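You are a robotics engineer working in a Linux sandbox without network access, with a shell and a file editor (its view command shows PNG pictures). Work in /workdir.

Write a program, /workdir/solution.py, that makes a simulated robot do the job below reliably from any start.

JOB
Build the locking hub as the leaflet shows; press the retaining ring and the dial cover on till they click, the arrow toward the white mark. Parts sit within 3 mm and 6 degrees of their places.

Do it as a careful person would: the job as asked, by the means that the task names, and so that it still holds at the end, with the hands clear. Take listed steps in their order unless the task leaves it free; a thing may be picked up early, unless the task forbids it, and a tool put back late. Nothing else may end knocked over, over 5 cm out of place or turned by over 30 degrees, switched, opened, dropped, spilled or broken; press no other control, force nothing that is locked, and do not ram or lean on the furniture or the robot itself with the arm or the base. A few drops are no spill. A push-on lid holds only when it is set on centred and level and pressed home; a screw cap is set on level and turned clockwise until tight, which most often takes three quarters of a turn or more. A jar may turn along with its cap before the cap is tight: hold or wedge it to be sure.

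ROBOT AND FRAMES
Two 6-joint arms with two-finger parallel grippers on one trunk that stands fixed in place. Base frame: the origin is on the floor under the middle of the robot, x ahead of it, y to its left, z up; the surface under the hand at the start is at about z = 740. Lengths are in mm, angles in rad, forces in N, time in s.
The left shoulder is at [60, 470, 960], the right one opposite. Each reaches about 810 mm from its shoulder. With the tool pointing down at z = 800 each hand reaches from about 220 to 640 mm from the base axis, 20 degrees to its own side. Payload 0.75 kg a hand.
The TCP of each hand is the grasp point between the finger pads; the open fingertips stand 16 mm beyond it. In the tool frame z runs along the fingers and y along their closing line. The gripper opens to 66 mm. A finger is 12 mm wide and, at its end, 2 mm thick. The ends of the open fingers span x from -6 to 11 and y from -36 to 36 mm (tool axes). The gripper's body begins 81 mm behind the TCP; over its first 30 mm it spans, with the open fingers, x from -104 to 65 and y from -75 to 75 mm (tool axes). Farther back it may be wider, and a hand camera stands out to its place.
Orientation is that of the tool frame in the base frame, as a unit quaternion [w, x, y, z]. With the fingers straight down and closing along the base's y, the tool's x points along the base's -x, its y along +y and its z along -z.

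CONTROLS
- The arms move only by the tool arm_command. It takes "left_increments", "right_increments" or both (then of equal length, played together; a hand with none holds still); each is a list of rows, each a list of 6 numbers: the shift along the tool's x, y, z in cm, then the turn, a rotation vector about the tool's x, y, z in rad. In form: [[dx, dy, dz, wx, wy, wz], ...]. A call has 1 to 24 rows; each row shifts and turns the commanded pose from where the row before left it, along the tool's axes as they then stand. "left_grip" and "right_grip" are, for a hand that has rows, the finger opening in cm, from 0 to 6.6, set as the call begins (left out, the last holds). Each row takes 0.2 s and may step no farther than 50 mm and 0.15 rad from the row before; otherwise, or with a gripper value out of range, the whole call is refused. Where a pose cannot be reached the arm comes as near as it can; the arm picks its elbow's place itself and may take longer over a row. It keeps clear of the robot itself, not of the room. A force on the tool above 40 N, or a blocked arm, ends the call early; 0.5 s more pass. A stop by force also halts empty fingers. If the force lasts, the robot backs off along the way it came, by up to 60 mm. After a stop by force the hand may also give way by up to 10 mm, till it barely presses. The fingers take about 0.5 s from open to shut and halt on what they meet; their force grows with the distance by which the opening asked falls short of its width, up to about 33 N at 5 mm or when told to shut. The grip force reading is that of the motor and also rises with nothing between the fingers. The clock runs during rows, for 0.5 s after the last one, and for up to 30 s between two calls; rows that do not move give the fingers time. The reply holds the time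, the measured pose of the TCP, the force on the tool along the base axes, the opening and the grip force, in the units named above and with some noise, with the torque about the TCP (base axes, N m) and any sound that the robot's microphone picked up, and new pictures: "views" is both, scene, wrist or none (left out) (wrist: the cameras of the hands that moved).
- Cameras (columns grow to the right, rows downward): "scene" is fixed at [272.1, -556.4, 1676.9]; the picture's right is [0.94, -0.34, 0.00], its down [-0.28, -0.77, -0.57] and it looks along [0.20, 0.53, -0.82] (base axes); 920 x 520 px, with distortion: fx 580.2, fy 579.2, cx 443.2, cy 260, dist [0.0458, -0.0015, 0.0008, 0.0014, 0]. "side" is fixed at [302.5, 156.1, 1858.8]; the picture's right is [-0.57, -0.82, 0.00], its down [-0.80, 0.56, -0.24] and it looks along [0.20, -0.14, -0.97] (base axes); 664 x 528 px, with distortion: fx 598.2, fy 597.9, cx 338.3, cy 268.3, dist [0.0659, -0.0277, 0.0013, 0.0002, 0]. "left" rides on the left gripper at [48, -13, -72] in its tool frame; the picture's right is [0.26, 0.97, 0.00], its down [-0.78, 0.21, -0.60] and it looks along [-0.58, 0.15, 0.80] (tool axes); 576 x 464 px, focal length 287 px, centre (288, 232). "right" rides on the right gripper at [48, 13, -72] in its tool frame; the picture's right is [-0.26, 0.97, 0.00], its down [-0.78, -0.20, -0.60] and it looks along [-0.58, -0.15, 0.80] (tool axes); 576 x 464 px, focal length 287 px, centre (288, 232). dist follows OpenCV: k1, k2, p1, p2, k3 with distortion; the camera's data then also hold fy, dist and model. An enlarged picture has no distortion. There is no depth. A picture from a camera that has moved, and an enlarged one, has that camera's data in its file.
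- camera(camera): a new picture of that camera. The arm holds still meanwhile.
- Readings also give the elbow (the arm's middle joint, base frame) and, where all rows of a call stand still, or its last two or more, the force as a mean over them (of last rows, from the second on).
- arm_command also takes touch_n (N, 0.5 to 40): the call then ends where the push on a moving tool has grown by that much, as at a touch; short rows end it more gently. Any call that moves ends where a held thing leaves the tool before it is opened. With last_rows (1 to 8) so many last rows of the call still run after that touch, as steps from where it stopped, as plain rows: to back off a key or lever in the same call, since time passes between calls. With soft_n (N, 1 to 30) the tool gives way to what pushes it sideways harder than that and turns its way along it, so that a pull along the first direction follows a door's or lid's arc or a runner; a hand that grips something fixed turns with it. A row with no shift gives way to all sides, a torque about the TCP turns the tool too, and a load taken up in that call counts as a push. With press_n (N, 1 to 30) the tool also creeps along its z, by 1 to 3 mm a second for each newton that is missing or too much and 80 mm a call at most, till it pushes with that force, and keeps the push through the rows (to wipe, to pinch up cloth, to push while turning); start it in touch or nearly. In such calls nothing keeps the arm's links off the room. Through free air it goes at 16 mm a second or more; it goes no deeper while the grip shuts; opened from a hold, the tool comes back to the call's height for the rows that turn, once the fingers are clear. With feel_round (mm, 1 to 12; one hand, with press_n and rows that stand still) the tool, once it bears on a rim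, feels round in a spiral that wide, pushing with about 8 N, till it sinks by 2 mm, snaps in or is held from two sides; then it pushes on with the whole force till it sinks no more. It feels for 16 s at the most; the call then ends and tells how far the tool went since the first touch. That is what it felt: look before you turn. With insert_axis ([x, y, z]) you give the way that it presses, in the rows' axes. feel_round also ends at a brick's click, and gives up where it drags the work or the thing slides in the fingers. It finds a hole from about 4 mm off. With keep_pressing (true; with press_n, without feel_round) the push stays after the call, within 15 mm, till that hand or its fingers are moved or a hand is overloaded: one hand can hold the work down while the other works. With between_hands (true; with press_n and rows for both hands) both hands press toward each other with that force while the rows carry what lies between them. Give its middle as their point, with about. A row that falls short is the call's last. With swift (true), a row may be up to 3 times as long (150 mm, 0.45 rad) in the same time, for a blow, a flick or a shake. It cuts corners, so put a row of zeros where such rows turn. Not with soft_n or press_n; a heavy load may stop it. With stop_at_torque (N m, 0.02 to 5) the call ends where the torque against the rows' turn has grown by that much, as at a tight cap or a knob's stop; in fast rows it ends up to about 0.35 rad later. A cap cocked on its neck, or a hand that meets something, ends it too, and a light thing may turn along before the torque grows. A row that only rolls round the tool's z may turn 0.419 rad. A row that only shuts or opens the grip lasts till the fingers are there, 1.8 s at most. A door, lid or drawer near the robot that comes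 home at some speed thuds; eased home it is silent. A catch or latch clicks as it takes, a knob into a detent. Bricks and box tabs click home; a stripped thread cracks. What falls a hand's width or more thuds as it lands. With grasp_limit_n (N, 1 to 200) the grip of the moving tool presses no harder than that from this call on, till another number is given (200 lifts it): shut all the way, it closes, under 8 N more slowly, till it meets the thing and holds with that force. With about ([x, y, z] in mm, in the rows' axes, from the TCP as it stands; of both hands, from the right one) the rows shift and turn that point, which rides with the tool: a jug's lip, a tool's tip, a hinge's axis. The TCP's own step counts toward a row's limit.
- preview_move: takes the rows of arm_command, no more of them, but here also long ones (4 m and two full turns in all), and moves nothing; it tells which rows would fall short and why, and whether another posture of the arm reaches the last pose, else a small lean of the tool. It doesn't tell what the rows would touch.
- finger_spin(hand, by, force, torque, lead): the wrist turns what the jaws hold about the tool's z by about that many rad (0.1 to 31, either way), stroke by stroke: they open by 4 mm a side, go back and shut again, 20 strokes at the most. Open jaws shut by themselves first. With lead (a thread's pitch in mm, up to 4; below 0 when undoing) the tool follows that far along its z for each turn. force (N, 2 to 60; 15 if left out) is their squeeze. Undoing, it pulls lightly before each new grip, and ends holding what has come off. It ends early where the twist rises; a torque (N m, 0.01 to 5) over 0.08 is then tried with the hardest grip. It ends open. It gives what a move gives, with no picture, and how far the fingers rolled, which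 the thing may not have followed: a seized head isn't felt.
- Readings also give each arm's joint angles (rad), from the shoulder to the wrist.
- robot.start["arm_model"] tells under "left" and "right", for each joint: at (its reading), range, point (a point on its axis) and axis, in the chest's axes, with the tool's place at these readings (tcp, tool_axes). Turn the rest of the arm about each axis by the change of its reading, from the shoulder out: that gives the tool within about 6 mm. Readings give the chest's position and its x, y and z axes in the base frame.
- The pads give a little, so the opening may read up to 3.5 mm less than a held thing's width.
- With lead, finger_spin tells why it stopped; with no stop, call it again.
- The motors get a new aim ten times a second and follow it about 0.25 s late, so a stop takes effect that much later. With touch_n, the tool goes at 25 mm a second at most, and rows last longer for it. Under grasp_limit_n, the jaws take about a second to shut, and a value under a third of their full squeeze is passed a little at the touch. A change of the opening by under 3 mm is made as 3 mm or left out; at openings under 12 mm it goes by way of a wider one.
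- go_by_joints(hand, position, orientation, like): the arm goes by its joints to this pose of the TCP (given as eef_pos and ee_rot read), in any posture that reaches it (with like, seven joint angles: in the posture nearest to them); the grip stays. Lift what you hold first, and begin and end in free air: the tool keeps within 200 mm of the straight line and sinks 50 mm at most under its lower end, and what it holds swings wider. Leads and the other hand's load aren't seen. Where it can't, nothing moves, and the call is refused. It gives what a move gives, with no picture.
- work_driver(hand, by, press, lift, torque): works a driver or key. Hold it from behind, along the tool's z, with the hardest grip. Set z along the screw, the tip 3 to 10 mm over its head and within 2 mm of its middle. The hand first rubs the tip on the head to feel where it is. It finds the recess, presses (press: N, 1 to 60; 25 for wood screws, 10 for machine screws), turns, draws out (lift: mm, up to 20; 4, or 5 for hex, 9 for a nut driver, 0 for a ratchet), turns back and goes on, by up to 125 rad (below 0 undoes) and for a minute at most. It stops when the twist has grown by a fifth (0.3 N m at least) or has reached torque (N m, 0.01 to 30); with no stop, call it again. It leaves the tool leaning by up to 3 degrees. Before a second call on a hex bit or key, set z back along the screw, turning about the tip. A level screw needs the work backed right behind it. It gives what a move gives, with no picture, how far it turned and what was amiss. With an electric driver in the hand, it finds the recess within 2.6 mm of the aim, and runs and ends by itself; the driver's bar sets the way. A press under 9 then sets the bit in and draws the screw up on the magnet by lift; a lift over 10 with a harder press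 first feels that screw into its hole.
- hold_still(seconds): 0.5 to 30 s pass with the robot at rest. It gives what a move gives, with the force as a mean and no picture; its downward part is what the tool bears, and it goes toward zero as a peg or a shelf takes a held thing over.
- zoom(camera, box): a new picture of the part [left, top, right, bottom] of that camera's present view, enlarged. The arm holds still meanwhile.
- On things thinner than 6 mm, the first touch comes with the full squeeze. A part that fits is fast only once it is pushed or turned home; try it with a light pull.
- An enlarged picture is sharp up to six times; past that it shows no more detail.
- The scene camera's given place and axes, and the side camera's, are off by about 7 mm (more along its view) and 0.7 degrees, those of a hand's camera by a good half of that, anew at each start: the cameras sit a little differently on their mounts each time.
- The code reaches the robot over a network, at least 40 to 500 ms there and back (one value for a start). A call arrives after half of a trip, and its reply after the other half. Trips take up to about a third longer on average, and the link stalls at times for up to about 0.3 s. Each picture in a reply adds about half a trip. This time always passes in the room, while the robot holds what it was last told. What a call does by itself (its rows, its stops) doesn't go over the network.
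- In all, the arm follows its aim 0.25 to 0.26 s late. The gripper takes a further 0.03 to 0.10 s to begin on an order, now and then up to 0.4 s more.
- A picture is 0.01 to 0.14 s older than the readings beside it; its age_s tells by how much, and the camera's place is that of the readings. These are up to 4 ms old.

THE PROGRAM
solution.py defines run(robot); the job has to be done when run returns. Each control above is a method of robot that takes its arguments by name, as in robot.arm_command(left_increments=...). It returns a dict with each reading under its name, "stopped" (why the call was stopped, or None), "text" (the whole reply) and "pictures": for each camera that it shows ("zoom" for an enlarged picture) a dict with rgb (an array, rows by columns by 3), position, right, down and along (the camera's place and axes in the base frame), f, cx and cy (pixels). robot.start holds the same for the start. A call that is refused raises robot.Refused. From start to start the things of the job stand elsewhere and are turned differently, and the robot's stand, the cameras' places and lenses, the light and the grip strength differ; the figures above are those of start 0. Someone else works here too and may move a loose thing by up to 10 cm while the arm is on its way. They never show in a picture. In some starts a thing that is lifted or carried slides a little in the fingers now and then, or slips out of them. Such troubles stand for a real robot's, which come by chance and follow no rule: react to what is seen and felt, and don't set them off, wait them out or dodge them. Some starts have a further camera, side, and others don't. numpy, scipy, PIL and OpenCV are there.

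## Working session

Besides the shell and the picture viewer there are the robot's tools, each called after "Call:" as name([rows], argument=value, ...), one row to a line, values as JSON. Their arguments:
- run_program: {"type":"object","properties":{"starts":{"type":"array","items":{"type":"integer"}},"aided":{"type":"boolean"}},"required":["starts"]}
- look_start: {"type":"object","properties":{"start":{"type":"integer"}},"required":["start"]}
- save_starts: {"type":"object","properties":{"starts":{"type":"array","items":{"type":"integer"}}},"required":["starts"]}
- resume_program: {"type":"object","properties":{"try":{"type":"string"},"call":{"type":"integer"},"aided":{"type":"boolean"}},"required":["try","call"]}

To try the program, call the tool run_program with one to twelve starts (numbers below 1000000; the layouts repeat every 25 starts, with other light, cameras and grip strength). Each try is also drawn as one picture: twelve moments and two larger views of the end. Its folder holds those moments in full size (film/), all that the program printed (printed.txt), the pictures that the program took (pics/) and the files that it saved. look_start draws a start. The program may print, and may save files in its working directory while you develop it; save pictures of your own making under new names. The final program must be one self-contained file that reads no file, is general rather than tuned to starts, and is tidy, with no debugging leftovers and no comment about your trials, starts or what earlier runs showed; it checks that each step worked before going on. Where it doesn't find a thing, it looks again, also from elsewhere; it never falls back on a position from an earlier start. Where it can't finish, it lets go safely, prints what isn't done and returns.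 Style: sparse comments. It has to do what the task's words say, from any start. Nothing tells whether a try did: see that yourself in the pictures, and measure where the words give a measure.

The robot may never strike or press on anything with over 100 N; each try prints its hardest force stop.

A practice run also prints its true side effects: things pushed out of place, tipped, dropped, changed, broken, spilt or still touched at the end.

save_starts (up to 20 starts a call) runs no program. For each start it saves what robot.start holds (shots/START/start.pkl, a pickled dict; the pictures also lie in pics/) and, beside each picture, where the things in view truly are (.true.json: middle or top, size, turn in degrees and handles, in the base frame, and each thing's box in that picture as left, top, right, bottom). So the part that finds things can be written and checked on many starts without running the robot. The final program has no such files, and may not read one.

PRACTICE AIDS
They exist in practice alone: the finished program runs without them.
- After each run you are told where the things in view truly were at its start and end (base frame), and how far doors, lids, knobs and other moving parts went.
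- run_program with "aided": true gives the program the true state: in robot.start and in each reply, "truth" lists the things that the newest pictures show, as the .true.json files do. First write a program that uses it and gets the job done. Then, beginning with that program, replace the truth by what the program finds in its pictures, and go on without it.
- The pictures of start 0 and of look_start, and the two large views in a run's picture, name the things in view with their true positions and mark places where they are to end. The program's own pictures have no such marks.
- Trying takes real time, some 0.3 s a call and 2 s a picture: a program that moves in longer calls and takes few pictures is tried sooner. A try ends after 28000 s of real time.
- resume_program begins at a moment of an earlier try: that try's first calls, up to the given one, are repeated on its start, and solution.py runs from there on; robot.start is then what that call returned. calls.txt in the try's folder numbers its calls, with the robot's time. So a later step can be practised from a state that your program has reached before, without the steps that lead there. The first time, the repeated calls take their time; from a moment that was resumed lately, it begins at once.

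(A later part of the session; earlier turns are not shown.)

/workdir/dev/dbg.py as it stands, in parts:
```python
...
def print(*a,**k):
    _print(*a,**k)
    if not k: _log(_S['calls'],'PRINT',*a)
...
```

```bash
cd /workdir/dev && sed -n '/fit drive gear/,$p' ../runs/077_start614/log.txt | head -75 | cut -c1-200
```

```text
96 fit drive gear
  96 plan (0) None
   v42 GEAR r50 0.71 [ 684.  -108.3  773.6] d [ 0.4 -1.5  4.6] tilt [12.6 -0.2] yaw -11.0 0.5s
  98 plan (0) None
  98 hook (0) q [ 0.4  -0.17  0.41  0.8   0.76 -0.  ] lean 48 end [  14.77 -116.31   -7.64]
   v43 GEAR r45 0.74 [ 690.9 -111.8  779. ] d [ 6.9 -3.4  5.3] tilt [12.  -0.3] yaw -12.1 0.1s
  104 descend True -0.3,1.4,10 1.8,0.2,7 1.7,0.2,5 -0.8,-1.7,-3
   v44 GEAR r7 0.66 [ 691.1 -111.6  778.4] d [ 0.2  0.2 -0.5] tilt [11.9 -0.4] yaw -12.3 0.1s
  115 descend False -1.0,-1.8,9 -0.4,-1.4,9 0.7,0.5,8 -0.5,1.0,6 -0.4,0.7,6 1.2,-1.0,4 0.7,-0.4,2 0.7,-0.4,2(F6) 0.6,-0.4,2(F5) 0.7,-0.4,2(F5) 0.8,-0.5,2(F7)
   v45 GEAR r7 0.54 [ 691.2 -111.9  779. ] d [ 0.1 -0.3  0.6] tilt [11.9 -0.4] yaw -12.1 0.1s
TIP [-5.03 -8.19 -0.34] q [ 0.39 -0.16  0.38  0.8   0.76  0.02] want [ 0.39 -0.16  0.38  0.8   0.76  0.02] F [-8.4 -4.4  7.1]
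      T drive gear [687.0, -107.0, 759.0] 169.0 14
   v46 GEAR r21 0.61 [ 697.6 -118.6  778.4] d [0.1 1.4 2.7] tilt [  8.8 -10.7] yaw -13.6 0.4s
TIP [-5.1  -9.63 -3.  ] q [ 0.39 -0.16  0.38  0.76  0.72  0.08] want [ 0.39 -0.16  0.38  0.74  0.73  0.09] F [-12.   -3.7   6.5]
      T drive gear [694.0, -115.0, 753.0] 167.0 0
   v47 GEAR r21 0.73 [ 701.8 -125.   772.5] d [-1.2  3.2 -2.8] tilt [-0.5  0. ] yaw -14.7 0.3s
TIP [ -3.87 -12.79  -0.21] q [ 0.39 -0.15  0.37  0.69  0.71  0.18] want [ 0.38 -0.16  0.38  0.68  0.71  0.18] F [-1.5  1.8  5.9]
      T drive gear [693.0, -126.0, 753.0] 169.0 0
   v48 GEAR r21 0.77 [ 700.4 -135.8  772.4] d [-3.5  1.  -0.7] tilt [-0. -0.] yaw -13.1 0.1s
TIP [ -0.41 -13.77   0.5 ] q [ 0.37 -0.15  0.36  0.66  0.73  0.2 ] want [ 0.37 -0.16  0.38  0.67  0.72  0.18] F [ 4.3  2.5 -1.1]
      T drive gear [693.0, -139.0, 753.0] 170.0 0
   v49 GEAR r21 0.74 [ 700.6 -148.8  773.4] d [-1.  -0.1  0.2] tilt [-0.1 -0. ] yaw -11.6 0.1s
TIP [  0.64 -13.7    0.25] q [ 0.34 -0.16  0.38  0.73  0.77  0.08] want [ 0.34 -0.16  0.38  0.72  0.78  0.08] F [12.3  6.5 -0.8]
      T drive gear [692.0, -152.0, 753.0] 168.0 0
      T drive gear [692.0, -153.0, 753.0] 168.0 0
   v50 GEAR r21 0.74 [ 699.4 -162.   774. ] d [-0.1 -2.3  1.7] tilt [-0.1 -0.1] yaw -13.8 0.1s
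TIP [  0.77 -11.38  -1.42] q [ 0.31 -0.16  0.38  0.76  0.82  0.01] want [ 0.31 -0.16  0.38  0.76  0.82  0.01] F [-3.   2.4  6. ]
      T drive gear [691.0, -163.0, 753.0] 168.0 0
   v51 GEAR r21 0.72 [ 698.1 -171.3  774.3] d [-1.2  1.4  0.4] tilt [-0.1 -0. ] yaw -14.0 0.1s
TIP [  1.99 -12.82  -1.86] q [ 0.29 -0.16  0.39  0.8   0.86 -0.06] want [ 0.28 -0.16  0.38  0.78  0.87 -0.05] F [6.6 4.7 7.8]
      T drive gear [691.0, -176.0, 753.0] 167.0 0
      T drive gear [691.0, -177.0, 753.0] 167.0 0
   v52 GEAR r21 0.72 [ 698.  -185.4  774.7] d [-0.3  0.2  0.3] tilt [-0.1 -0.1] yaw -14.7 0.1s
TIP [  2.3  -13.08  -2.13] q [ 0.26 -0.16  0.39  0.81  0.91 -0.11] want [ 0.26 -0.16  0.38  0.8   0.91 -0.1 ] F [-1.2  4.2  9.4]
      T drive gear [691.0, -189.0, 753.0] 165.0 0
   v53 GEAR r21 0.73 [ 698.3 -198.1  775. ] d [ 0.8  1.4 -0.2] tilt [0.  0.1] yaw -17.1 0.1s
TIP [  1.55 -14.51  -1.99] q [ 0.23 -0.16  0.38  0.81  0.95 -0.14] want [ 0.23 -0.16  0.38  0.82  0.95 -0.15] F [5.8 4.5 8.8]
      T drive gear [691.0, -198.0, 753.0] 164.0 0
      T drive gear [691.0, -199.0, 753.0] 163.0 0
   v54 GEAR r21 0.73 [ 698.  -207.8  775.2] d [ 0.3 -0.8 -0.6] tilt [-0.1 -0.2] yaw -18.5 0.1s
TIP [  1.21 -13.71  -1.37] q [ 0.21 -0.17  0.4   0.84  0.97 -0.2 ] want [ 0.21 -0.16  0.38  0.83  0.98 -0.19] F [ 3.6  6.2 11.9]
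  135 !! right hand out of reach, approached as far as the arm can: row 1 (row 1: joint 2 at its end (1 is at the shoulder); short by 9.0 mm and 0.017 rad)
      T drive gear [691.0, -200.0, 753.0] 163.0 0
   v55 GEAR r21 0.72 [ 698.  -208.   775.1] d [0.2 1.4 0.1] tilt [0.  0.1] yaw -18.7 0.1s
      T drive gear [691.0, -213.0, 753.0] 147.0 0
138 PRINT Trying again: the drive gear lay behind the hub.
138 recover
  139 plan (0) right lean 44 q [ 0.23 -0.23  0.63  0.89  0.74  1.86] spot None
   v56 GEAR r50 0.75 [ 690.8 -219.7  766.8] d [ -7.1 -11.8  -8.3] tilt [0.9 0.3] yaw -34.4 0.1s
   v57 DIAL_SPRING r20 0.86 [ 688.9 -294.7  752. ] d [ 1.5 -2.2 -3. ] tilt [0.3 0.2] yaw 0.0 0.0s
  142 plan (0) right lean 29 q [ 0.3  -0.23  0.53  0.35  0.83  2.57] spot None
  145 grip (1) 66 -> 66.0
   v58 GEAR r45 0.90 [ 694.8 -219.   769.8] d [2.5 0.2 2.4] tilt [0. 0.] yaw -34.6 0.1s
146 pick right drive gear 
  150 descend True 0.8,0.2,11 2.3,1.2,7 2.6,0.8,6 0.1,-0.1,-0
   v59 GEAR r7 0.90 [ 694.9 -219.2  770. ] d [ 0.1 -0.2  0.2] tilt [0. 0.] yaw -34.7 0.1s
  159 descend True 0.0,0.0,18 -0.9,-0.2,13 -0.8,-0.3,11 -1.2,-0.7,6 -0.7,0.4,3 0.5,0.4,2 1.9,0.2,1 1.9,-0.1,1(F6) 2.3,-0.8,0(F5)
   v60 GEAR r4 0.90 [ 695.2 -219.6  770. ] d [ 0.3 -0.5  0. ] tilt [0. 0.] yaw -34.7 0.1s
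  161 grip (1) 0 -> 50.2
      T drive gear [689.0, -213.0, 776.0] 147.0 1
   v61 GEAR r4 0.91 [ 693.5 -220.1  792.6] d [ 1.6 -0.7  1.6] tilt [-0.2 -1.1] yaw -34.8 0.1s
163 insert drive gear
      T drive gear [652.0, -197.0, 892.0] -145.0 32
      T drive gear [593.0, -160.0, 893.0] 12.0 31
      T drive gear [565.0, -146.0, 883.0] 90.0 8
   v62 GEAR r4 0.88 [ 563.1 -154.4  891.5] d [ 1.  -0.4 -3. ] tilt [-7.7  1.7] yaw -92.0 0.1s
   v63 STUDDED_HUB r12 0.90 [ 559.1 -158.7  823.9] d [-2.1 -4.1 -5.6] tilt [0.8 0.2] yaw 178.1 0.1s
  167 watch (1) [-2.9 -4.2 67.6] tilt [ 8.5 -1.2] yaw 89.9
      T drive gear [561.0, -153.0, 860.0] 90.0 0
  171 descend True 0.4,-0.8,10 -0.2,-0.6,6 -0.3,-1.0,4 0.3,-0.3,1
      T drive gear [560.0, -153.0, 851.0] 90.0 1
   v64 GEAR r4 0.84 [ 560.5 -158.7  862.3] d [0.2 0.1 0.6] tilt [0.6 0.1] yaw -92.3 0.1s
   v65 STUDDED_HUB r12 0.91 [ 560.  -156.   825.7] d [-0.1  2.4  1.8] tilt [-0.1 -0.1] yaw 178.2 0.1s
  172 watch (1) [-0.6  2.6 36.6] tilt [-0.7 -0.3] yaw 89.5
  185 descend True 0.7,-2.5,32 2.5,0.5,32 0.6,0.6,26 0.2,0.1,26 0.4,0.3,23 0.6,-0.4,21 0.1,-0.3,18 0.1,-0.6,15 0.3,-0.7,12 0.2,-0.6,9 0.4,-0.6,6 0.5,-0.5,3 0.4,-0.6,1 0.6,-0.7,-0
```

```bash
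cd /workdir/dev && sed -n '/insert dial cover/,$p' ../runs/077_start614/log.txt | cut -c1-170; python3 - <<'E'
from PIL import Image
import glob
F=sorted(glob.glob('/workdir/runs/077_start614/pics/*_scene.png'));print(len(F))
W=Image.new('RGB',(1500,760))
for i,f in enumerate([F[k] for k in(0,1,3,5,7,-1)]):
    im=Image.open(f);im.thumbnail((500,380));W.paste(im,(i%3*500,i//3*380))
W.save('/workdir/pics/slide.png')
E
```

```text
514 insert dial cover
      T dial cover [565.0, -158.0, 898.0] -88.0 2
      T dial cover [560.0, -150.0, 899.0] -85.0 1
   v176 COVER r4 0.77 [ 562.3 -154.2  912.7] d [-0.1 -0.1  0. ] tilt [-0.9  0.9] yaw -177.8 0.1s
   v177 COVERED_HUB r12 0.68 [ 563.5 -152.4  834.7] d [ 0.3  0.9 -0. ] tilt [0.6 0.7] yaw 178.2 0.2s
  517 watch (1) [ 1.9  2.7 77.9] tilt [ 1.5 -0.2] yaw 4.0
      T dial cover [560.0, -149.0, 874.0] -89.0 2
  519 descend True -1.6,-0.7,3 -0.6,0.1,-1
      T dial cover [560.0, -148.0, 870.0] -89.0 2
      T dial cover [561.0, -148.0, 869.0] -89.0 1
   v178 COVER r4 0.76 [ 564.5 -151.   883.3] d [ 0.8  0.4 -0.2] tilt [0.5 0.4] yaw 176.4 0.1s
   v179 COVERED_HUB r12 0.76 [ 563.8 -152.4  834.6] d [-0.8 -1.1 -0.2] tilt [-0.5 -0.5] yaw 178.8 0.1s
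  520 watch (1) [-1.2 -1.9 48.7] tilt [-1.  -0.9] yaw -2.4
      T dial cover [558.0, -150.0, 880.0] -87.0 0
  525 descend True -1.5,-0.6,9 -1.9,-0.7,9 -1.1,-0.6,5 1.1,0.0,4 0.6,-0.3,0
      T dial cover [560.0, -150.0, 871.0] -86.0 1
   v180 COVER r4 0.79 [ 563.4 -153.6  884.6] d [-0.5 -0.3 -0.3] tilt [-0.5 -0. ] yaw -179.0 0.1s
   v181 COVERED_HUB r12 0.76 [ 563.4 -153.3  834.8] d [ 0.4 -0.2  0.2] tilt [-0.1 -0.1] yaw 178.8 0.1s
  526 watch (1) [ 0.   0.2 49.9] tilt [ 0.4 -0.1] yaw 2.2
  534 descend True -0.2,-0.2,20 0.3,0.2,18 0.7,0.1,16 -0.2,-0.2,12 -0.3,0.0,9 -0.3,-0.1,5 0.4,0.2,2 0.2,0.2,2 0.1,0.0,0
      T dial cover [560.0, -150.0, 851.0] -86.0 1
   v182 COVER r4 0.80 [ 563.6 -153.3  864.8] d [-0.2  0.1  0.4] tilt [-0.6 -0.1] yaw -179.1 0.1s
   v183 COVERED_HUB r12 0.75 [ 563.5 -153.4  834.7] d [ 0.1  0.  -0.1] tilt [-0.   0.1] yaw 178.5 0.1s
  535 watch (1) [-0.1 -0.1 30.1] tilt [0.6 0.1] yaw 2.4
      T dial cover [560.0, -150.0, 849.0] -86.0 0
  536 press (1) 10 F [-1.21 -1.36 15.81] at [ 563.1 -152.8  887.6] None
  537 press (1) 15 F [-7.65 -3.19 14.14] at [ 563.1 -152.9  887.6] None
  538 !! heard: snap
      T dial cover [560.0, -150.0, 848.0] -86.0 0
  538 press (1) 20 F [10.71  4.87 20.58] at [ 563.2 -153.2  887. ] None
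  539 press (1) 8 F [1.58 0.57 7.56] at [ 563.4 -153.2  887. ] None
  540 grip (1) 60 -> 59.8
  543 grip (1) 66 -> 65.7
   v184 COVERED_HUB r12 0.69 [ 560.3 -155.2  829.4] d [-3.2 -1.9 -5.3] tilt [0.7 0.6] yaw 178.6 0.2s
   v185 COVER r8 0.77 [ 561.3 -154.4  857.4] d [-0.2 -0.2  0.3] tilt [0.4 0. ] yaw -177.9 0.1s
  544 see_seat (3) [0.2 0.2 0.3] tilt [-0.4 -0.1] yaw 3.6
544 withdraw
544 recover
11
```

View /workdir/pics/slide.png

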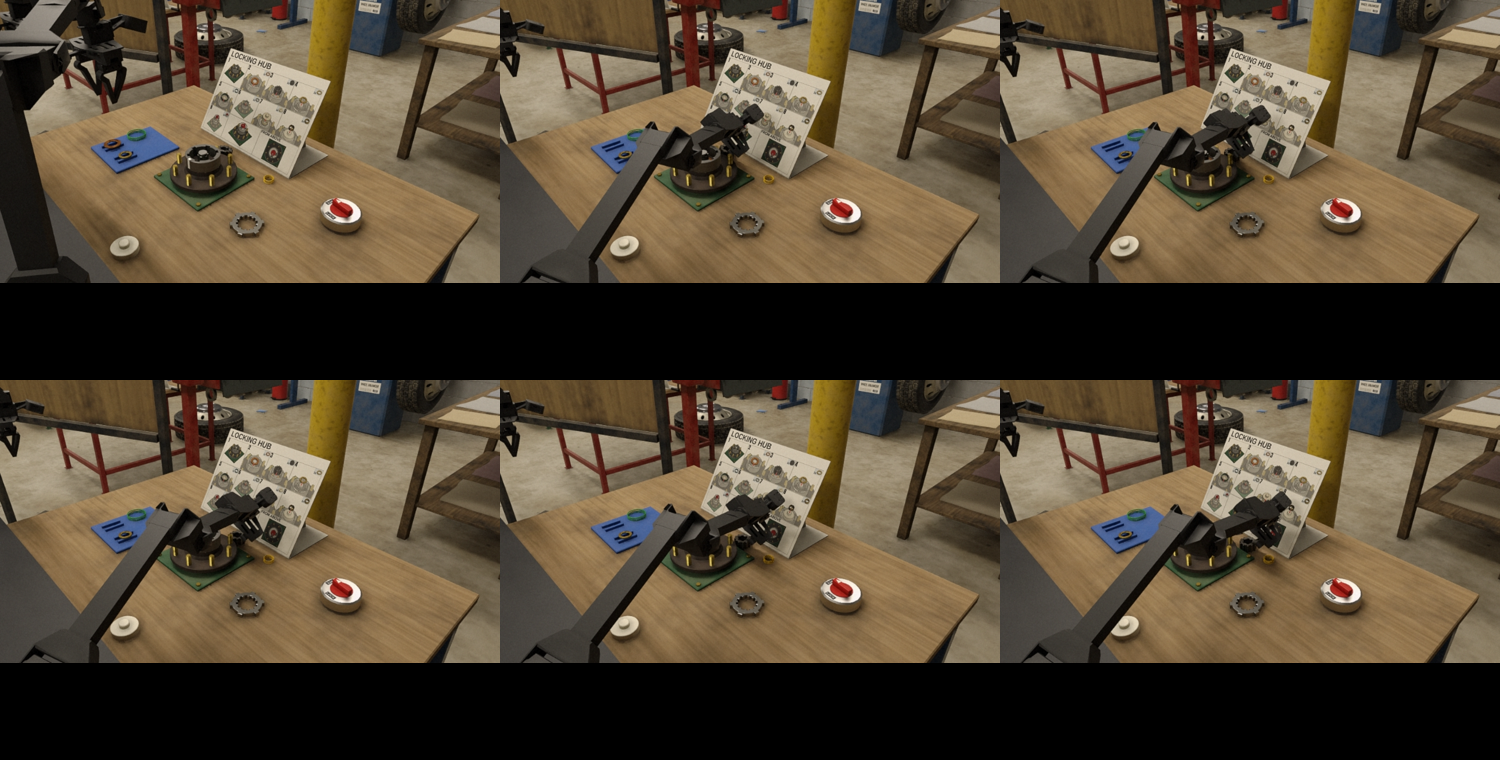

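```bash
cd /workdir/dev; ls; wc -l src/*.py; cat mk.sh; diff -r src src_bak_d
```

```text
R.pkl
a1.py
a2.py
a3.py
a4.py
base0.py
base1.py
bias.py
brief.sh
c1.py
cfg.json
chk.py
covers.pkl
dbg.py
dims.py
drop.py
e.py
e10.py
e2.py
e3.py
e4.py
e5.py
e6.py
e7.py
e8.py
e9.py
ed.py
exp.py
final_80845a05.py
k1.py
lib.py
m1.py
m2.py
m3.py
m4.py
m5.py
m72.png
mk.sh
mont.py
prof
prof.py
res.sh
resume.txt
shape.py
src
src_bak_a
src_bak_b
src_bak_c
src_bak_d
st.py
stats.py
stub.py
t1.py
t10.py
t11.py
t12.py
t13.py
t14.py
t15.py
t16.py
t17.py
t18.py
t19.py
t2.py
t20.py
t21.py
t22.py
t23.py
t24.py
t25.py
t26.py
t27.py
t28.py
t29.py
t3.py
t30.py
t31.py
t32.py
t33.py
t34.py
t35.py
t36.py
t37.py
t38.py
t39.py
t4.py
t40.py
t41.py
t42.py
t43.py
t44.py
t45.py
t46.py
t5.py
t6.py
t7.py
t8.py
t9.py
util.py
verb.py
vis.py
x1.py
x21.npy
x31.npy
x68.npy
x79.npy
x89.npy
x98.npy
xC.npy
   67 src/p0.py
  128 src/p1.py
  374 src/p2.py
  146 src/p3.py
  232 src/p4.py
  512 src/p5.py
 1459 total
#!/bin/sh
cd /workdir/dev; cat src/p*.py "$@" > ../solution.py
diff -r src/p0.py src_bak_d/p0.py
57,62d56
< def pointing(at, toward):
<     """The pose at a place whose x axis points toward another and whose y axis is level."""
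<     x, y, z = toward - at
<     return pose(at, (0, 0, np.arctan2(y, x))) @ pose(turn=(0, -np.arctan2(z, np.hypot(x, y)), 0))
< 
< 
diff -r src/p3.py src_bak_d/p3.py
7,9d6
< RAIL = [(x, y, z) for x in (-22, 0, 22) for y in range(-75, 76, 10) for z in (-81, -108)]
< CAMERA = (56, 14, -81) + 12 * np.vstack([np.eye(3), -np.eye(3)])
< FINGERTIP = np.array(finger(-1, 66, 0)[3])
131,138d127
< 
<     def trailing(self, start, target):
<         """The pose that takes one fingertip to a target by waist and wrist alone, the wrist going ahead."""
<         wrist, tip = apply(start, [(0, 0, -self.links[4]), FINGERTIP])
<         arm, reach = (norm((at - self.shoulder)[:2]) for at in (wrist, target))
<         cosine = (arm ** 2 + reach ** 2 + (target - wrist)[2] ** 2 - norm(tip - wrist) ** 2) / (2 * arm * reach)
<         ahead = self.shoulder + apply(spin(-np.arccos(min(cosine, 1))), target - self.shoulder) * arm / reach
<         return pointing(np.r_[ahead[:2], wrist[2]], target) @ inv(pointing(wrist, tip)) @ start
diff -r src/p4.py src_bak_d/p4.py
195,212d194
<     def hook(self, part):
<         """For a part behind the hub: a pose with one fingertip in its hole, and the shifts that take it past."""
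<         hand, posts, best = self.hands['right'], self.posts(part), (-5, None)
<         points = np.vstack([RAIL, CAMERA, gripper_points(66)[len(BODY):]])
<         x, y, z = (self.hub[0, 3] + 112 + part.shape.radius, self.hub[1, 3] - 70, TABLE + part.shape.height) - part.place[:3, 3]
<         shifts = np.vstack([np.linspace((0, 0, 0), (x, -25, z), 6), np.linspace((x, -25, z), (x, y, z), 16)[1:]])
<         for swing in np.arange(0, 41, 5) * DEG:
<             near = spin(heading(inv(part.place) @ hand.bearing(part.place)) + swing)
<             edge = apply(part.place @ near, (3 - part.shape.tubes[0, 2], 0, -2))
<             for lean in np.arange(34, 60, 2) * DEG:
<                 for roll in np.arange(30, 81, 10) * DEG:
<                     start = hand.facing(edge, lean, swing) @ spin(roll) @ pose(-FINGERTIP)
<                     if strain(hand, start) < 100:
<                         room = min(clearance(apply(hand.trailing(start, edge + shift), points), posts)
<                                    for shift in shifts)
<                         best = max(best, (room, inv(part.place) @ start), key=lambda way: way[0])
<         return best[1], shifts
< 
diff -r src/p5.py src_bak_d/p5.py
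260,261c260
<                 self.slide_out(part)
<                 raise Again(f'the {part.name} lay behind the hub')
---
>                 raise Failed(f'the {part.name} is out of reach')
275,297d273
< 
<     def slide_out(self, part):
<         hand = self.right
<         hook, shifts = self.hook(part)
<         if hook is None:
<             raise Failed(f'the {part.name} is out of reach')
<         self.use(hand)
<         self.travel(hand, raised(part.place @ hook, 40))
<         self.see(hand, part, 45, 0.2)
<         hand.move(raised(part.place @ hook, 20))
<         hand.descend(raised(part.place @ hook, 10))
<         self.see(hand, part, 7, 0.05)
<         hand.descend(raised(part.place @ hook, -1), 3)
<         self.see(hand, part, 7, 0.05)
<         start = hand.tool
<         path = [hand.inverse(hand.trailing(start, apply(start, FINGERTIP) + shift)) for shift in shifts]
<         for i in range(1, len(path), 2):
<             tip = apply(hand.at, FINGERTIP)
<             _log('TIP', tip - part.place[:3, 3], 'q', hand.q, 'want', path[i - 1], 'F', hand.force)
<             hand.follow(path[i:i + 2], views='scene')
<             part.place = pose(apply(hand.at, FINGERTIP) - tip) @ part.place
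<             self.see(hand, part, 21, 0.5)
<         hand.rise(40)
```

```bash
cd /workdir/dev; cat src/p5.py
```

```text
FIELDS = [(x, y) for x in (370, 630) for y in (-440, -100, 240)]
RETRIES = [(0, 0, 0), (0, 0, 0), (0.8, 0, 1.5), (-0.8, 0, -1.5), (0, 0.8, -1.5), (0, -0.8, 1.5)]
EASIEST_FIRST = (COVER, RETURN_SPRING, WASHER, RING, DIAL_SPRING, CUP, CLUTCH, GEAR)
SWINGS = (0, 0.5, -0.5)


class Scout(Planner):
    """Finds the hub and the parts."""

    def __init__(self, robot):
        super().__init__({side: Hand(robot, side) for side in ('left', 'right')}, make_parts())
        self.robot, self.right = robot, self.hands['right']
        self.done = []
        self.camera_errors = {}

    def park(self, hand, aside=-0.1):
        home = hand.facing(hand.shoulder + (230, aside * hand.shoulder[1], 30), 0)
        if norm(hand.offset(home)) > 40:
            self.travel(hand, home)

    def use(self, hand):
        for other in self.hands.values():
            if other is not hand:
                self.park(other)

    def peer(self, hand, at, distance, swing=0.0):
        """Brings the open hand to where its camera looks down on a point."""
        lean = np.interp(norm(at[:2] - hand.shoulder[:2]), (400, 750), (-5 * DEG, 25 * DEG))
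        self.use(hand)
        self.travel(hand, hand.facing(at, lean, swing) @ pose((12, 0, -distance)))
        if hand.width < 65:
            hand.grip(66)

    def fixed_views(self):
        """Views of the table from the fixed cameras, each with the middle of the field that it covers."""
        cameras = [name for name in ('side', 'scene') if name in self.robot.start['pictures']]
        for aside in (-0.1, 0.35):
            for hand in self.hands.values():
                self.park(hand, aside)
            for name in cameras:
                whole = self.robot.start['pictures'][name]
                error, table, views = pose(self.camera_errors.get(name, (0, 0, 0))), table_colour(whole), []
                for x, y in FIELDS:
                    corners = [(x + u, y + v, TABLE + z) for u in (-170, 170) for v in (-210, 210) for z in (0, 50)]
                    picture = self.robot.zoom(camera=name, box=View(whole).box(corners))['pictures']['zoom']
                    views.append((View(picture, error, table), (x, y)))
                yield name, views

    def sweep(self, near=None):
        """Views of the table from the hands' cameras, row by row or outward from a place."""
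        fields = [(x, y) for y in range(-520, 400, 150) for x in (360, 510, 660)]
        for x, y in fields if near is None else sorted(fields, key=lambda field: norm(near[:2, 3] - field)):
            hand = self.hands['left' if y > 0 else 'right']
            self.peer(hand, np.array([x - 60, y, TABLE]), 190)
            yield None, [(hand.look(), (x, y))]

    def genuine(self, view, shape, place):
        """Whether a find is the thing itself, and neither its picture on the leaflet nor something like it."""
        if shape is CUP:
            face = view.colours(place, np.vstack([circle(radius, 0)[:, :3] for radius in (17, 22, 27)])).sum(1)
            if len(face) < 20 or np.percentile(face, 12) < 0.45 * np.percentile(face, 70):
                return False
        if shape is HUB or abs(apply(inv(self.hub), place[:3, 3])[:2]).max() < 125:
            return True
        if place[2, 3] < TABLE + shape.height - 20 or view.bare_share(shape, place) < 0.28:
            return False
        if shape in (RING, DIAL_SPRING):
            ring, spring = (view.locate(like, place, 6, (8, 8, 8, 0.12))[0] for like in (RING, DIAL_SPRING))
            return (ring > spring - 0.07) == (shape is RING)
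        return True

    def spot(self, shape, height, views, taken=(), doubted=()):
        """The place of a shape in some views, if it shows there."""
        leads = [(fit, view, guess) for view, field in views
                 for fit, guess in view.scan(shape, np.r_[field, height], (150, 190))
                 if all(norm(guess[:2, 3] - place[:2, 3]) > radius for place, radius in taken)]
        best = 0.4 if shape.period else 0.53, None
        for _, view, guess in sorted(leads, key=lambda lead: -lead[0] / (1 + (lead[2][0, 3] > 720)))[:20]:
            score, place = view.locate(shape, guess, 10, (5, 5, 3, 0.12))
            score -= 0.12 * sum(norm((place - other)[:2, 3]) < 20 for other in doubted)
            if score > best[0] and view.has_colour(shape, place) and self.genuine(view, shape, place):
                best = score, view.at_height(place, height)
            if best[0] > (0.55 if shape.period else 0.68):
                break
        return best[1]

    def rummage(self, part, view, field):
        """The place of a fallen part in a view, at any slant and on whatever it has come to lie."""
        shape, best = part.shape, (0.52 if part.shape is COVER else 0.64, None)
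        supports = np.vstack([self.posts(part), (*field, 2000, TABLE)])
        for guess in slants(pose((*field, TABLE + shape.height)), 0.45):
            for height in range(5, 100 if norm(self.hub[:2, 3] - field) < 220 else 30, 20):
                score, place = view.locate(shape, raised(guess, height), 125, (10, 10, 10, 0.2))
                score -= 0.12 * sum(norm((place - other)[:2, 3]) < 20 for other in part.doubted)
                if score > best[0] and clearance(shape.hull(place), supports) < 15:
                    if view.has_colour(shape, place) and self.genuine(view, shape, place):
                        best = score, place
        return best[1]

    def survey(self, outlooks, wanted):
        """Looks for all that has no known place, until the wanted parts are found."""
        for camera, views in outlooks:
            if self.hub is None or camera and camera not in self.camera_errors:
                self.anchor(camera, views)
            if self.hub is None:
                continue
            for part in sorted(self.parts, key=lambda part: EASIEST_FIRST.index(part.shape)):
                if part.place is None:
                    taken = [(self.hub, 75)] + [(other.place, other.shape.radius) for other in self.others(part)]
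                    height = TABLE + part.shape.height + (12 if part.shape.height < 6 else 3)
                    part.place = self.spot(part.shape, height, views, taken, part.doubted)
            if camera:
                self.map_board(views)
            if all(part.place is not None for part in wanted):
                return

    def find(self, part):
        self.survey(self.fixed_views(), [part])
        if part.place is None and part.let_go is None:
            self.survey(self.sweep(), [part])
        if part.place is None:
            for _, views in self.sweep(part.let_go):
                part.place = self.rummage(part, *views[0])
                if part.place is not None:
                    return
            raise Failed(f'the {part.name} was not found')

    def anchor(self, camera, views):
        """Finds the hub, and by it the error of a fixed camera."""
        seen = self.spot(HUB, TABLE + 87, views)
        if seen is not None and self.hub is None:
            self.measure_hub(seen)
        if seen is not None and self.hub is not None and camera:
            self.camera_errors[camera] = (*(self.hub - seen)[:2, 3], 0)
            for view, _ in views:
                view.camera = pose(self.camera_errors[camera]) @ view.camera

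    def map_board(self, views):
        posts = {tuple(post) for post in self.board}
        for view, field in views:
            image, known = view.plan(np.r_[field, TABLE + 10], (150, 180), 15)
            cells = np.argwhere(known & view.is_board(image))
            posts |= {(*(field + 15 * (cell - (10, 12))), 11, TABLE + 10) for cell in cells}
        self.board = np.array(sorted(posts)).reshape(-1, 4)

    def measure_hub(self, guess):
        """Finds the hub and its white mark from close by. The hub's x axis points at the mark."""
        hand = self.right
        for swing in SWINGS:
            self.peer(hand, guess[:3, 3] - (12, 0, 0), 110, swing)
            view = hand.look()
            score, place = view.locate(HUB, level(guess), 60, (15, 15, 15, 0.1), heights=(0, 8, -8))
            if score > 0.55:
                guess = hand.level_by(place, view)
                marked = max((guess @ spin(turn) for turn in sixths(0)), key=lambda m: whiteness(view, m))
                if whiteness(view, marked) > 25:
                    self.hub, self.hub_sag = marked, hand.sag
                    return

    def stack(self):
        return [(part.shape, part.place) for part in self.done]

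    def see_hub(self, view, hidden_by=(), least=0.45):
        """Measures the hub anew if enough of it is in sight."""
        shape = COVERED_HUB if any(other is COVER for other, _ in hidden_by) else STUDDED_HUB
        score, place = view.locate(shape, self.hub, 12, (5, 5, 5, 0.03), [*hidden_by, *self.stack()], turn=0.05)
        if score > least:
            self.hub = self.right.level_by(place, view)
            self.hub_sag = self.right.sag
        return score > least

    def seated(self, part):
        return self.hub @ pose((0, 0, part.seat), (0, 0, part.turns[0]))

    def see(self, hand, part, reach, turn=None):
        """Measures a part where it lies."""
        if not hand.overlooks(part.place):
            return
        view = hand.look(part.shape.hull(part.place, reach))
        afresh, wide = turn is None, reach > 20
        x, y, z = apply(inv(part.place), view.eye)
        tilt_shows = afresh or np.hypot(x, y) > 0.4 * z
        spread = (12, 12, 12, 0.12 * tilt_shows) if wide else (4, 4, 4, 0.04 * tilt_shows)
        score, place = 0.0, part.place
        for guess in [part.place] + [raised(part.place, 20), *slants(level(part.place), 0.2)] * afresh:
            if score < (0.6 if part.shape.period else 0.8):
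                found = view.locate(part.shape, guess, reach, spread, turn=turn, heights=(0, 8, -8) if wide else (0,))
                score, place = found if found[0] > score else (score, place)
        likely = not afresh or ((score > 0.72 or view.has_colour(part.shape, place))
                                and self.genuine(view, part.shape, place))
        crowded = any(norm((other.place - place)[:3, 3]) < 25 for other in self.others(part))
        if score < (0.64 if crowded and afresh else 0.5) or not likely:
            part.doubted += [part.place] * afresh
            part.place = None
            raise Again(f'the {part.name} is not where it was')
        if part.shape is COVER and afresh:
            place = view.locate(DIAL, place, 2, (0.3, 0.3, 0.3, 0.002))[1]
        place = hand.level_by(place, view) if tilt(place) < (7 if wide else 3) * DEG else place
        if part.shape in (WASHER, RING) and afresh:
            score, rails = view.locate(RAILS, raised(place, -part.shape.height), 3, (1, 1, 0.5, 0.005),
                                       [(part.shape, place)])
            part.ways = ACROSS_RAILS if score > 0.15 and rails[2, 3] > TABLE + 7 else ANY_WAY
            place = place @ spin(heading(inv(place) @ rails))
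        part.place = place

    def see_neighbours(self, hand, part):
        for other in self.others(part):
            gap = norm((other.place - part.place)[:2, 3]) - other.shape.radius - part.shape.radius
            if other not in self.done and gap < 45:
                view = hand.look(other.shape.hull(other.place, 20))
                score, place = view.locate(other.shape, other.place, 20, (8, 8, 8, 0.1), [(part.shape, part.place)])
                other.place = place if score > 0.55 else other.place

    def see_held(self, hand, view):
        part, grip = hand.held
        others = [(HUB, self.hub)] + self.stack()
        score, place = view.locate(part.shape, hand.at @ grip, 4, (2, 2, 2, 0.05), others, turn=0.06)
        if score < 0.6:
            for angle in (0, -0.2, 0.2, -0.4, 0.4):
                pivoted = hand.at @ pose((0, 0, 12), (0, angle, 0)) @ pose((0, 0, -12)) @ grip
                rival, there = view.locate(part.shape, pivoted, 10, (4, 4, 4, 0.1), others, turn=0.3)
                if rival - 0.12 > score:
                    score, place = rival - 0.12, there
        if score < 0.4:
            raise Again(f'the {part.name} has slipped')
        hand.held = part, inv(hand.at) @ place

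    def see_seat(self, part):
        """Where a part lies in the hub, relative to its seat; None if it isn't seen there."""
        hand, part.place = self.right, None
        for swing in SWINGS:
            self.peer(hand, self.hub[:3, 3], 70 + max(0, part.seat), swing)
            view = hand.look((STUDDED_HUB if part.shape is COVER else HUB).hull(self.hub, 15))
            if not self.see_hub(view, [(part.shape, self.seated(part))]):
                continue
            others, best = [(HUB, self.hub)] + self.stack(), 0.55
            for height in np.arange(0, part.entry - part.seat + 6, 5):
                guess = raised(self.seated(part), height)
                score, place = view.locate(part.shape, guess, 8, (3, 3, 3, 0.08), others, turn=0.1)
                if score > best and self.genuine(view, part.shape, place):
                    best, part.place = score, place
                if best > 0.7:
                    break
            if part.place is not None:
                return inv(self.seated(part)) @ part.place


class Job(Scout):
    def approach(self, part):
        """Looks at a part and brings a hand over it; gives the plan for it."""
        hand = self.plan(part)[0]
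        self.peer(hand, part.place[:3, 3], 100)
        self.see(hand, part, 50)
        self.see_neighbours(hand, part)
        for _ in range(3):
            hand, grasp, spot = self.plan(part)
            if grasp is None:
                self.slide_out(part)
                raise Again(f'the {part.name} lay behind the hub')
            self.use(hand)
            if part.shape is COVER and spot is None:
                # The cover will hide the hub, so that is measured first in the same posture.
                self.travel(hand, raised(self.hub, part.entry + 10) @ grasp)
                self.see_hub(hand.look(STUDDED_HUB.hull(self.hub)))
            expected = strain(hand, part.place @ grasp)
            back = np.interp(grasp[2, 0], (-0.8, -0.5), (45, 0))
            self.travel(hand, raised(part.place @ grasp, part.depth + 34 - back / 3) @ pose((0, 0, -back)))
            hand.grip(part.opening(grasp))
            self.see(hand, part, 45, 0.2)
            if strain(hand, part.place @ grasp) < expected + 8:
                break
        return hand, grasp, spot

    def slide_out(self, part):
        hand = self.right
        hook, shifts = self.hook(part)
        if hook is None:
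            raise Failed(f'the {part.name} is out of reach')
        self.use(hand)
        self.travel(hand, raised(part.place @ hook, 40))
        self.see(hand, part, 45, 0.2)
        hand.move(raised(part.place @ hook, 20))
        hand.descend(raised(part.place @ hook, 10))
        self.see(hand, part, 7, 0.05)
        hand.descend(raised(part.place @ hook, -1), 3)
        self.see(hand, part, 7, 0.05)
        start = hand.tool
        path = [hand.inverse(hand.trailing(start, apply(start, FINGERTIP) + shift)) for shift in shifts]
        for i in range(1, len(path), 2):
            tip = apply(hand.at, FINGERTIP)
            _log('TIP', tip - part.place[:3, 3], 'q', hand.q, 'want', path[i - 1], 'F', hand.force)
            hand.follow(path[i:i + 2], views='scene')
            part.place = pose(apply(hand.at, FINGERTIP) - tip) @ part.place
            self.see(hand, part, 21, 0.5)
        hand.rise(40)

    def pick(self, hand, part, grasp):
        def goal(height):
            return raised(part.place @ grasp, height)

        for _ in range(3):
            hand.move(goal(part.depth + 15))
            if hand.descend(goal(part.depth + 7)):
                self.see(hand, part, 7, 0.05)
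                hand.descend(goal(0), part.depth, 0.6 if part.span(grasp) > 60 else 1.0)
                self.see(hand, part, 4, 0.05)
            too_high = -hand.offset(goal(0))[2]
            if too_high > -3.3:
                break
        part.missed.append(hand.at[:3, 1])
        if too_high < (6 if part.shape.height < 6 else 4):
            hand.held = part, inv(hand.at) @ part.place
            hand.grip(0)
            if hand.width > 1 and abs(hand.width + 1.5 - part.span(grasp)) < 3.5:
                part.missed.pop()
                hand.rise(30)
                if hand.overlooks(hand.at @ hand.held[1]):
                    self.see_held(hand, hand.look(part.shape.hull(hand.at @ hand.held[1], 8)))
                return
            hand.release(part.opening(grasp))
        raise Again(f'the {part.name} was not gripped well')

    def put_down(self, hand, spot):
        part, grip = hand.held
        self.travel(hand, raised(spot, 40) @ inv(grip), raised(spot, 15) @ inv(grip))
        hand.descend(raised(spot, -20) @ inv(grip), firm=5)
        height = (hand.at @ grip - spot)[2, 3]
        if height > (12 if hand.overlooks(hand.at @ grip) else 22):
            self.board = np.vstack([self.board, (*spot[:2, 3], part.shape.radius, TABLE + height)])
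            raise Again(f'there is no room for the {part.name}')
        hand.release(part.opening(inv(grip)))
        hand.rise(35)
        part.place, part.missed = level(part.place), []
        part.ways = ANY_WAY if part.ways is ACROSS_RAILS else part.ways

    def set_aside(self, hand):
        part, grip = hand.held
        posts = self.posts(part)
        spots = [pose((x, y, TABLE + part.shape.height), (0, 0, turn))
                 for x, y in self.free_spots(part, posts) for turn in ANY_WAY]
        self.put_down(hand, min(spots, key=lambda spot: self.cost(hand, spot @ inv(grip), 66, posts)))

    def fetch(self, part):
        """Ends with the part in the right hand, held so that it can go in."""
        for _ in range(4):
            hand, grasp, spot = self.approach(part)
            self.pick(hand, part, grasp)
            if spot is None:
                return
            self.put_down(hand, spot)
        raise Again(f'the {part.name} was not brought to the hub')

    def watch(self):
        """Measures the hub and the held part in one picture; gives the part's pose in the hub's frame."""
        hand = self.right
        part, grip = hand.held
        covering = part.shape is COVER
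        hub = circle(100, -40) if covering else circle(55, 0)
        view = hand.look(np.vstack([apply(self.hub, hub[:, :3]), part.shape.hull(hand.at @ grip, 5)]))
        self.see_held(hand, view)
        self.see_hub(view, [(part.shape, hand.at @ hand.held[1])], 0.68 if covering else 0.45)
        return inv(self.hub) @ hand.at @ hand.held[1]

    def insert(self, part):
        hand = self.right
        turn = self.best_turn(part, inv(hand.held[1]))[1]
        hand.sag = self.hub_sag
        shift = np.eye(4)

        def goal(height):
            return self.hub @ pose((0, 0, height), (0, 0, turn)) @ shift @ inv(hand.held[1])

        self.travel(hand, goal(part.entry + 34))
        for x, y, twist in RETRIES:
            shift = pose((x, y, 0), (0, 0, twist * DEG))
            self.watch()
            if strain(hand, goal(part.entry)) > 40:
                break
            for _ in range(2):
                hand.move(goal(part.entry + 16))
                hand.descend(goal(part.entry + 7))
                self.watch()
                if norm(rotvec(inv(hand.at) @ goal(0))) < 2 * DEG:
                    break
            hand.descend(goal(part.release), part.entry - part.release, firm=7.5)
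            now = self.watch()
            if now[2, 3] < part.release + 3 and tilt(now) < 8 * DEG:
                if part.shape is COVER:
                    self.press()
                hand.release(hand.width + 6)
                return hand.rise(35)
            hand.rise(part.entry + 30 - now[2, 3])
        raise Again(f'the {part.name} does not go in')

    def push(self, part):
        """Presses a part down with the fingertips."""
        hand = self.right
        hand.grip(part.push)
        over = raised(self.hub, part.handle)
        grasp = min((part.grasp(way, lean) for way in ANY_WAY for lean in LEANS[LEANS >= 0]),
                    key=lambda g: strain(hand, raised(over, part.seat) @ g))
        tips = apply(grasp, [(x, 0, 16) for x in (-1.45, 8.1)])
        grasp = pose(-tips[tips[:, 2].argmin()]) @ grasp
        self.travel(hand, raised(over, max(0, (part.place - self.hub)[2, 3]) + 22) @ grasp)
        if part.shape is not COVER:
            self.see_hub(hand.look(HUB.hull(self.hub, 15)), [(part.shape, part.place)])
        hand.descend(raised(self.hub, part.handle + part.seat - 4) @ grasp, 10, firm=8)
        if part.clicks:
            self.press()
        hand.rise(35)

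    def press(self):
        hand = self.right
        for force in (10, 15, 20, 24, 28, 31, 34, 35):
            if hand.reply['stopped']:
                return
            if hand.clicked:
                break
            hand.press(force)
        hand.press(8)

    def is_home(self, part):
        """Checks a part that is in the hub, and pushes it down if it sits too high."""
        if part.shape is RING and part.place is not None and not self.right.clicked:
            self.push(part)
        for pushes in range(3):
            off = self.see_seat(part)
            if off is None or norm(off[:2, 3]) > 5:
                return False
            last = pushes == 2 or part.push is None
            level_with_seat = abs(off[2, 3]) < (3 if last else 2) and tilt(off) < (6 if last else 3) * DEG
            if level_with_seat and (self.right.clicked or not part.clicks):
                if part.shape is COVER and abs(heading(off)) > 6 * DEG:
                    raise Failed('the arrow does not point at the white mark')
                part.place = self.seated(part)
                return True
            if last:
                return False
            self.push(part)

    def recover(self):
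        for hand in self.hands.values():
            if hand.tool[2, 3] < TABLE + 170:
                hand.rise(40)
            if hand.held:
                self.set_aside(hand)

    def fit(self, part):
        self.right.clicked = False
        for attempt in range(10):
            try:
                if attempt:
                    self.recover()
                if part.place is None and part.let_go is not None and norm((part.let_go - self.hub)[:2, 3]) < 80:
                    if self.is_home(part):
                        return
                if part.place is None:
                    self.find(part)
                self.fetch(part)
                self.insert(part)
                if self.is_home(part):
                    return
                print(f'Trying again: the {part.name} is not home.')
            except Again as trouble:
                print(f'Trying again: {trouble}.')
        raise Failed(f'the {part.name} could not be fitted')

    def build(self):
        self.survey(self.fixed_views(), self.parts)
        if self.hub is None:
            self.survey(self.sweep(), self.parts)
        if self.hub is None:
            raise Failed('the hub and its white mark were not found')
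        for part in self.parts[len(self.done):]:
            self.fit(part)
            self.done.append(part)

    def withdraw(self):
        """Sets down what is held and takes the hands away."""
        for _ in range(3):
            try:
                self.recover()
                for hand in self.hands.values():
                    self.park(hand)
                return
            except (Again, self.robot.Refused) as trouble:
                print(f'While withdrawing: {trouble}.')


def whiteness(view, hub):
    """How much the white mark stands out on the hub's rim and side where this pose has it."""
    stripes = [[(r, 0, 0) for r in range(42, 48)]]
    if apply(inv(hub), view.eye)[0] > 60:
        stripes.append([(50, 0, -z) for z in range(3, 22, 2)])
    total = 0
    for stripe in stripes:
        colours = [view.colours(hub @ spin(angle), stripe) for angle in (0, 0.17, -0.17)]
        if min(map(len, colours)) > 2:
            middle, left, right = (np.median(c.min(1)) for c in colours)
            total += middle - max(left, right)
    return total


def run(robot):
    job = Job(robot)
    try:
        job.build()
    except (Failed, Again, robot.Refused) as trouble:
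        print(f'Stopped: {trouble}. Not fitted:', ', '.join(part.name for part in job.parts[len(job.done):]))
    job.withdraw()
```

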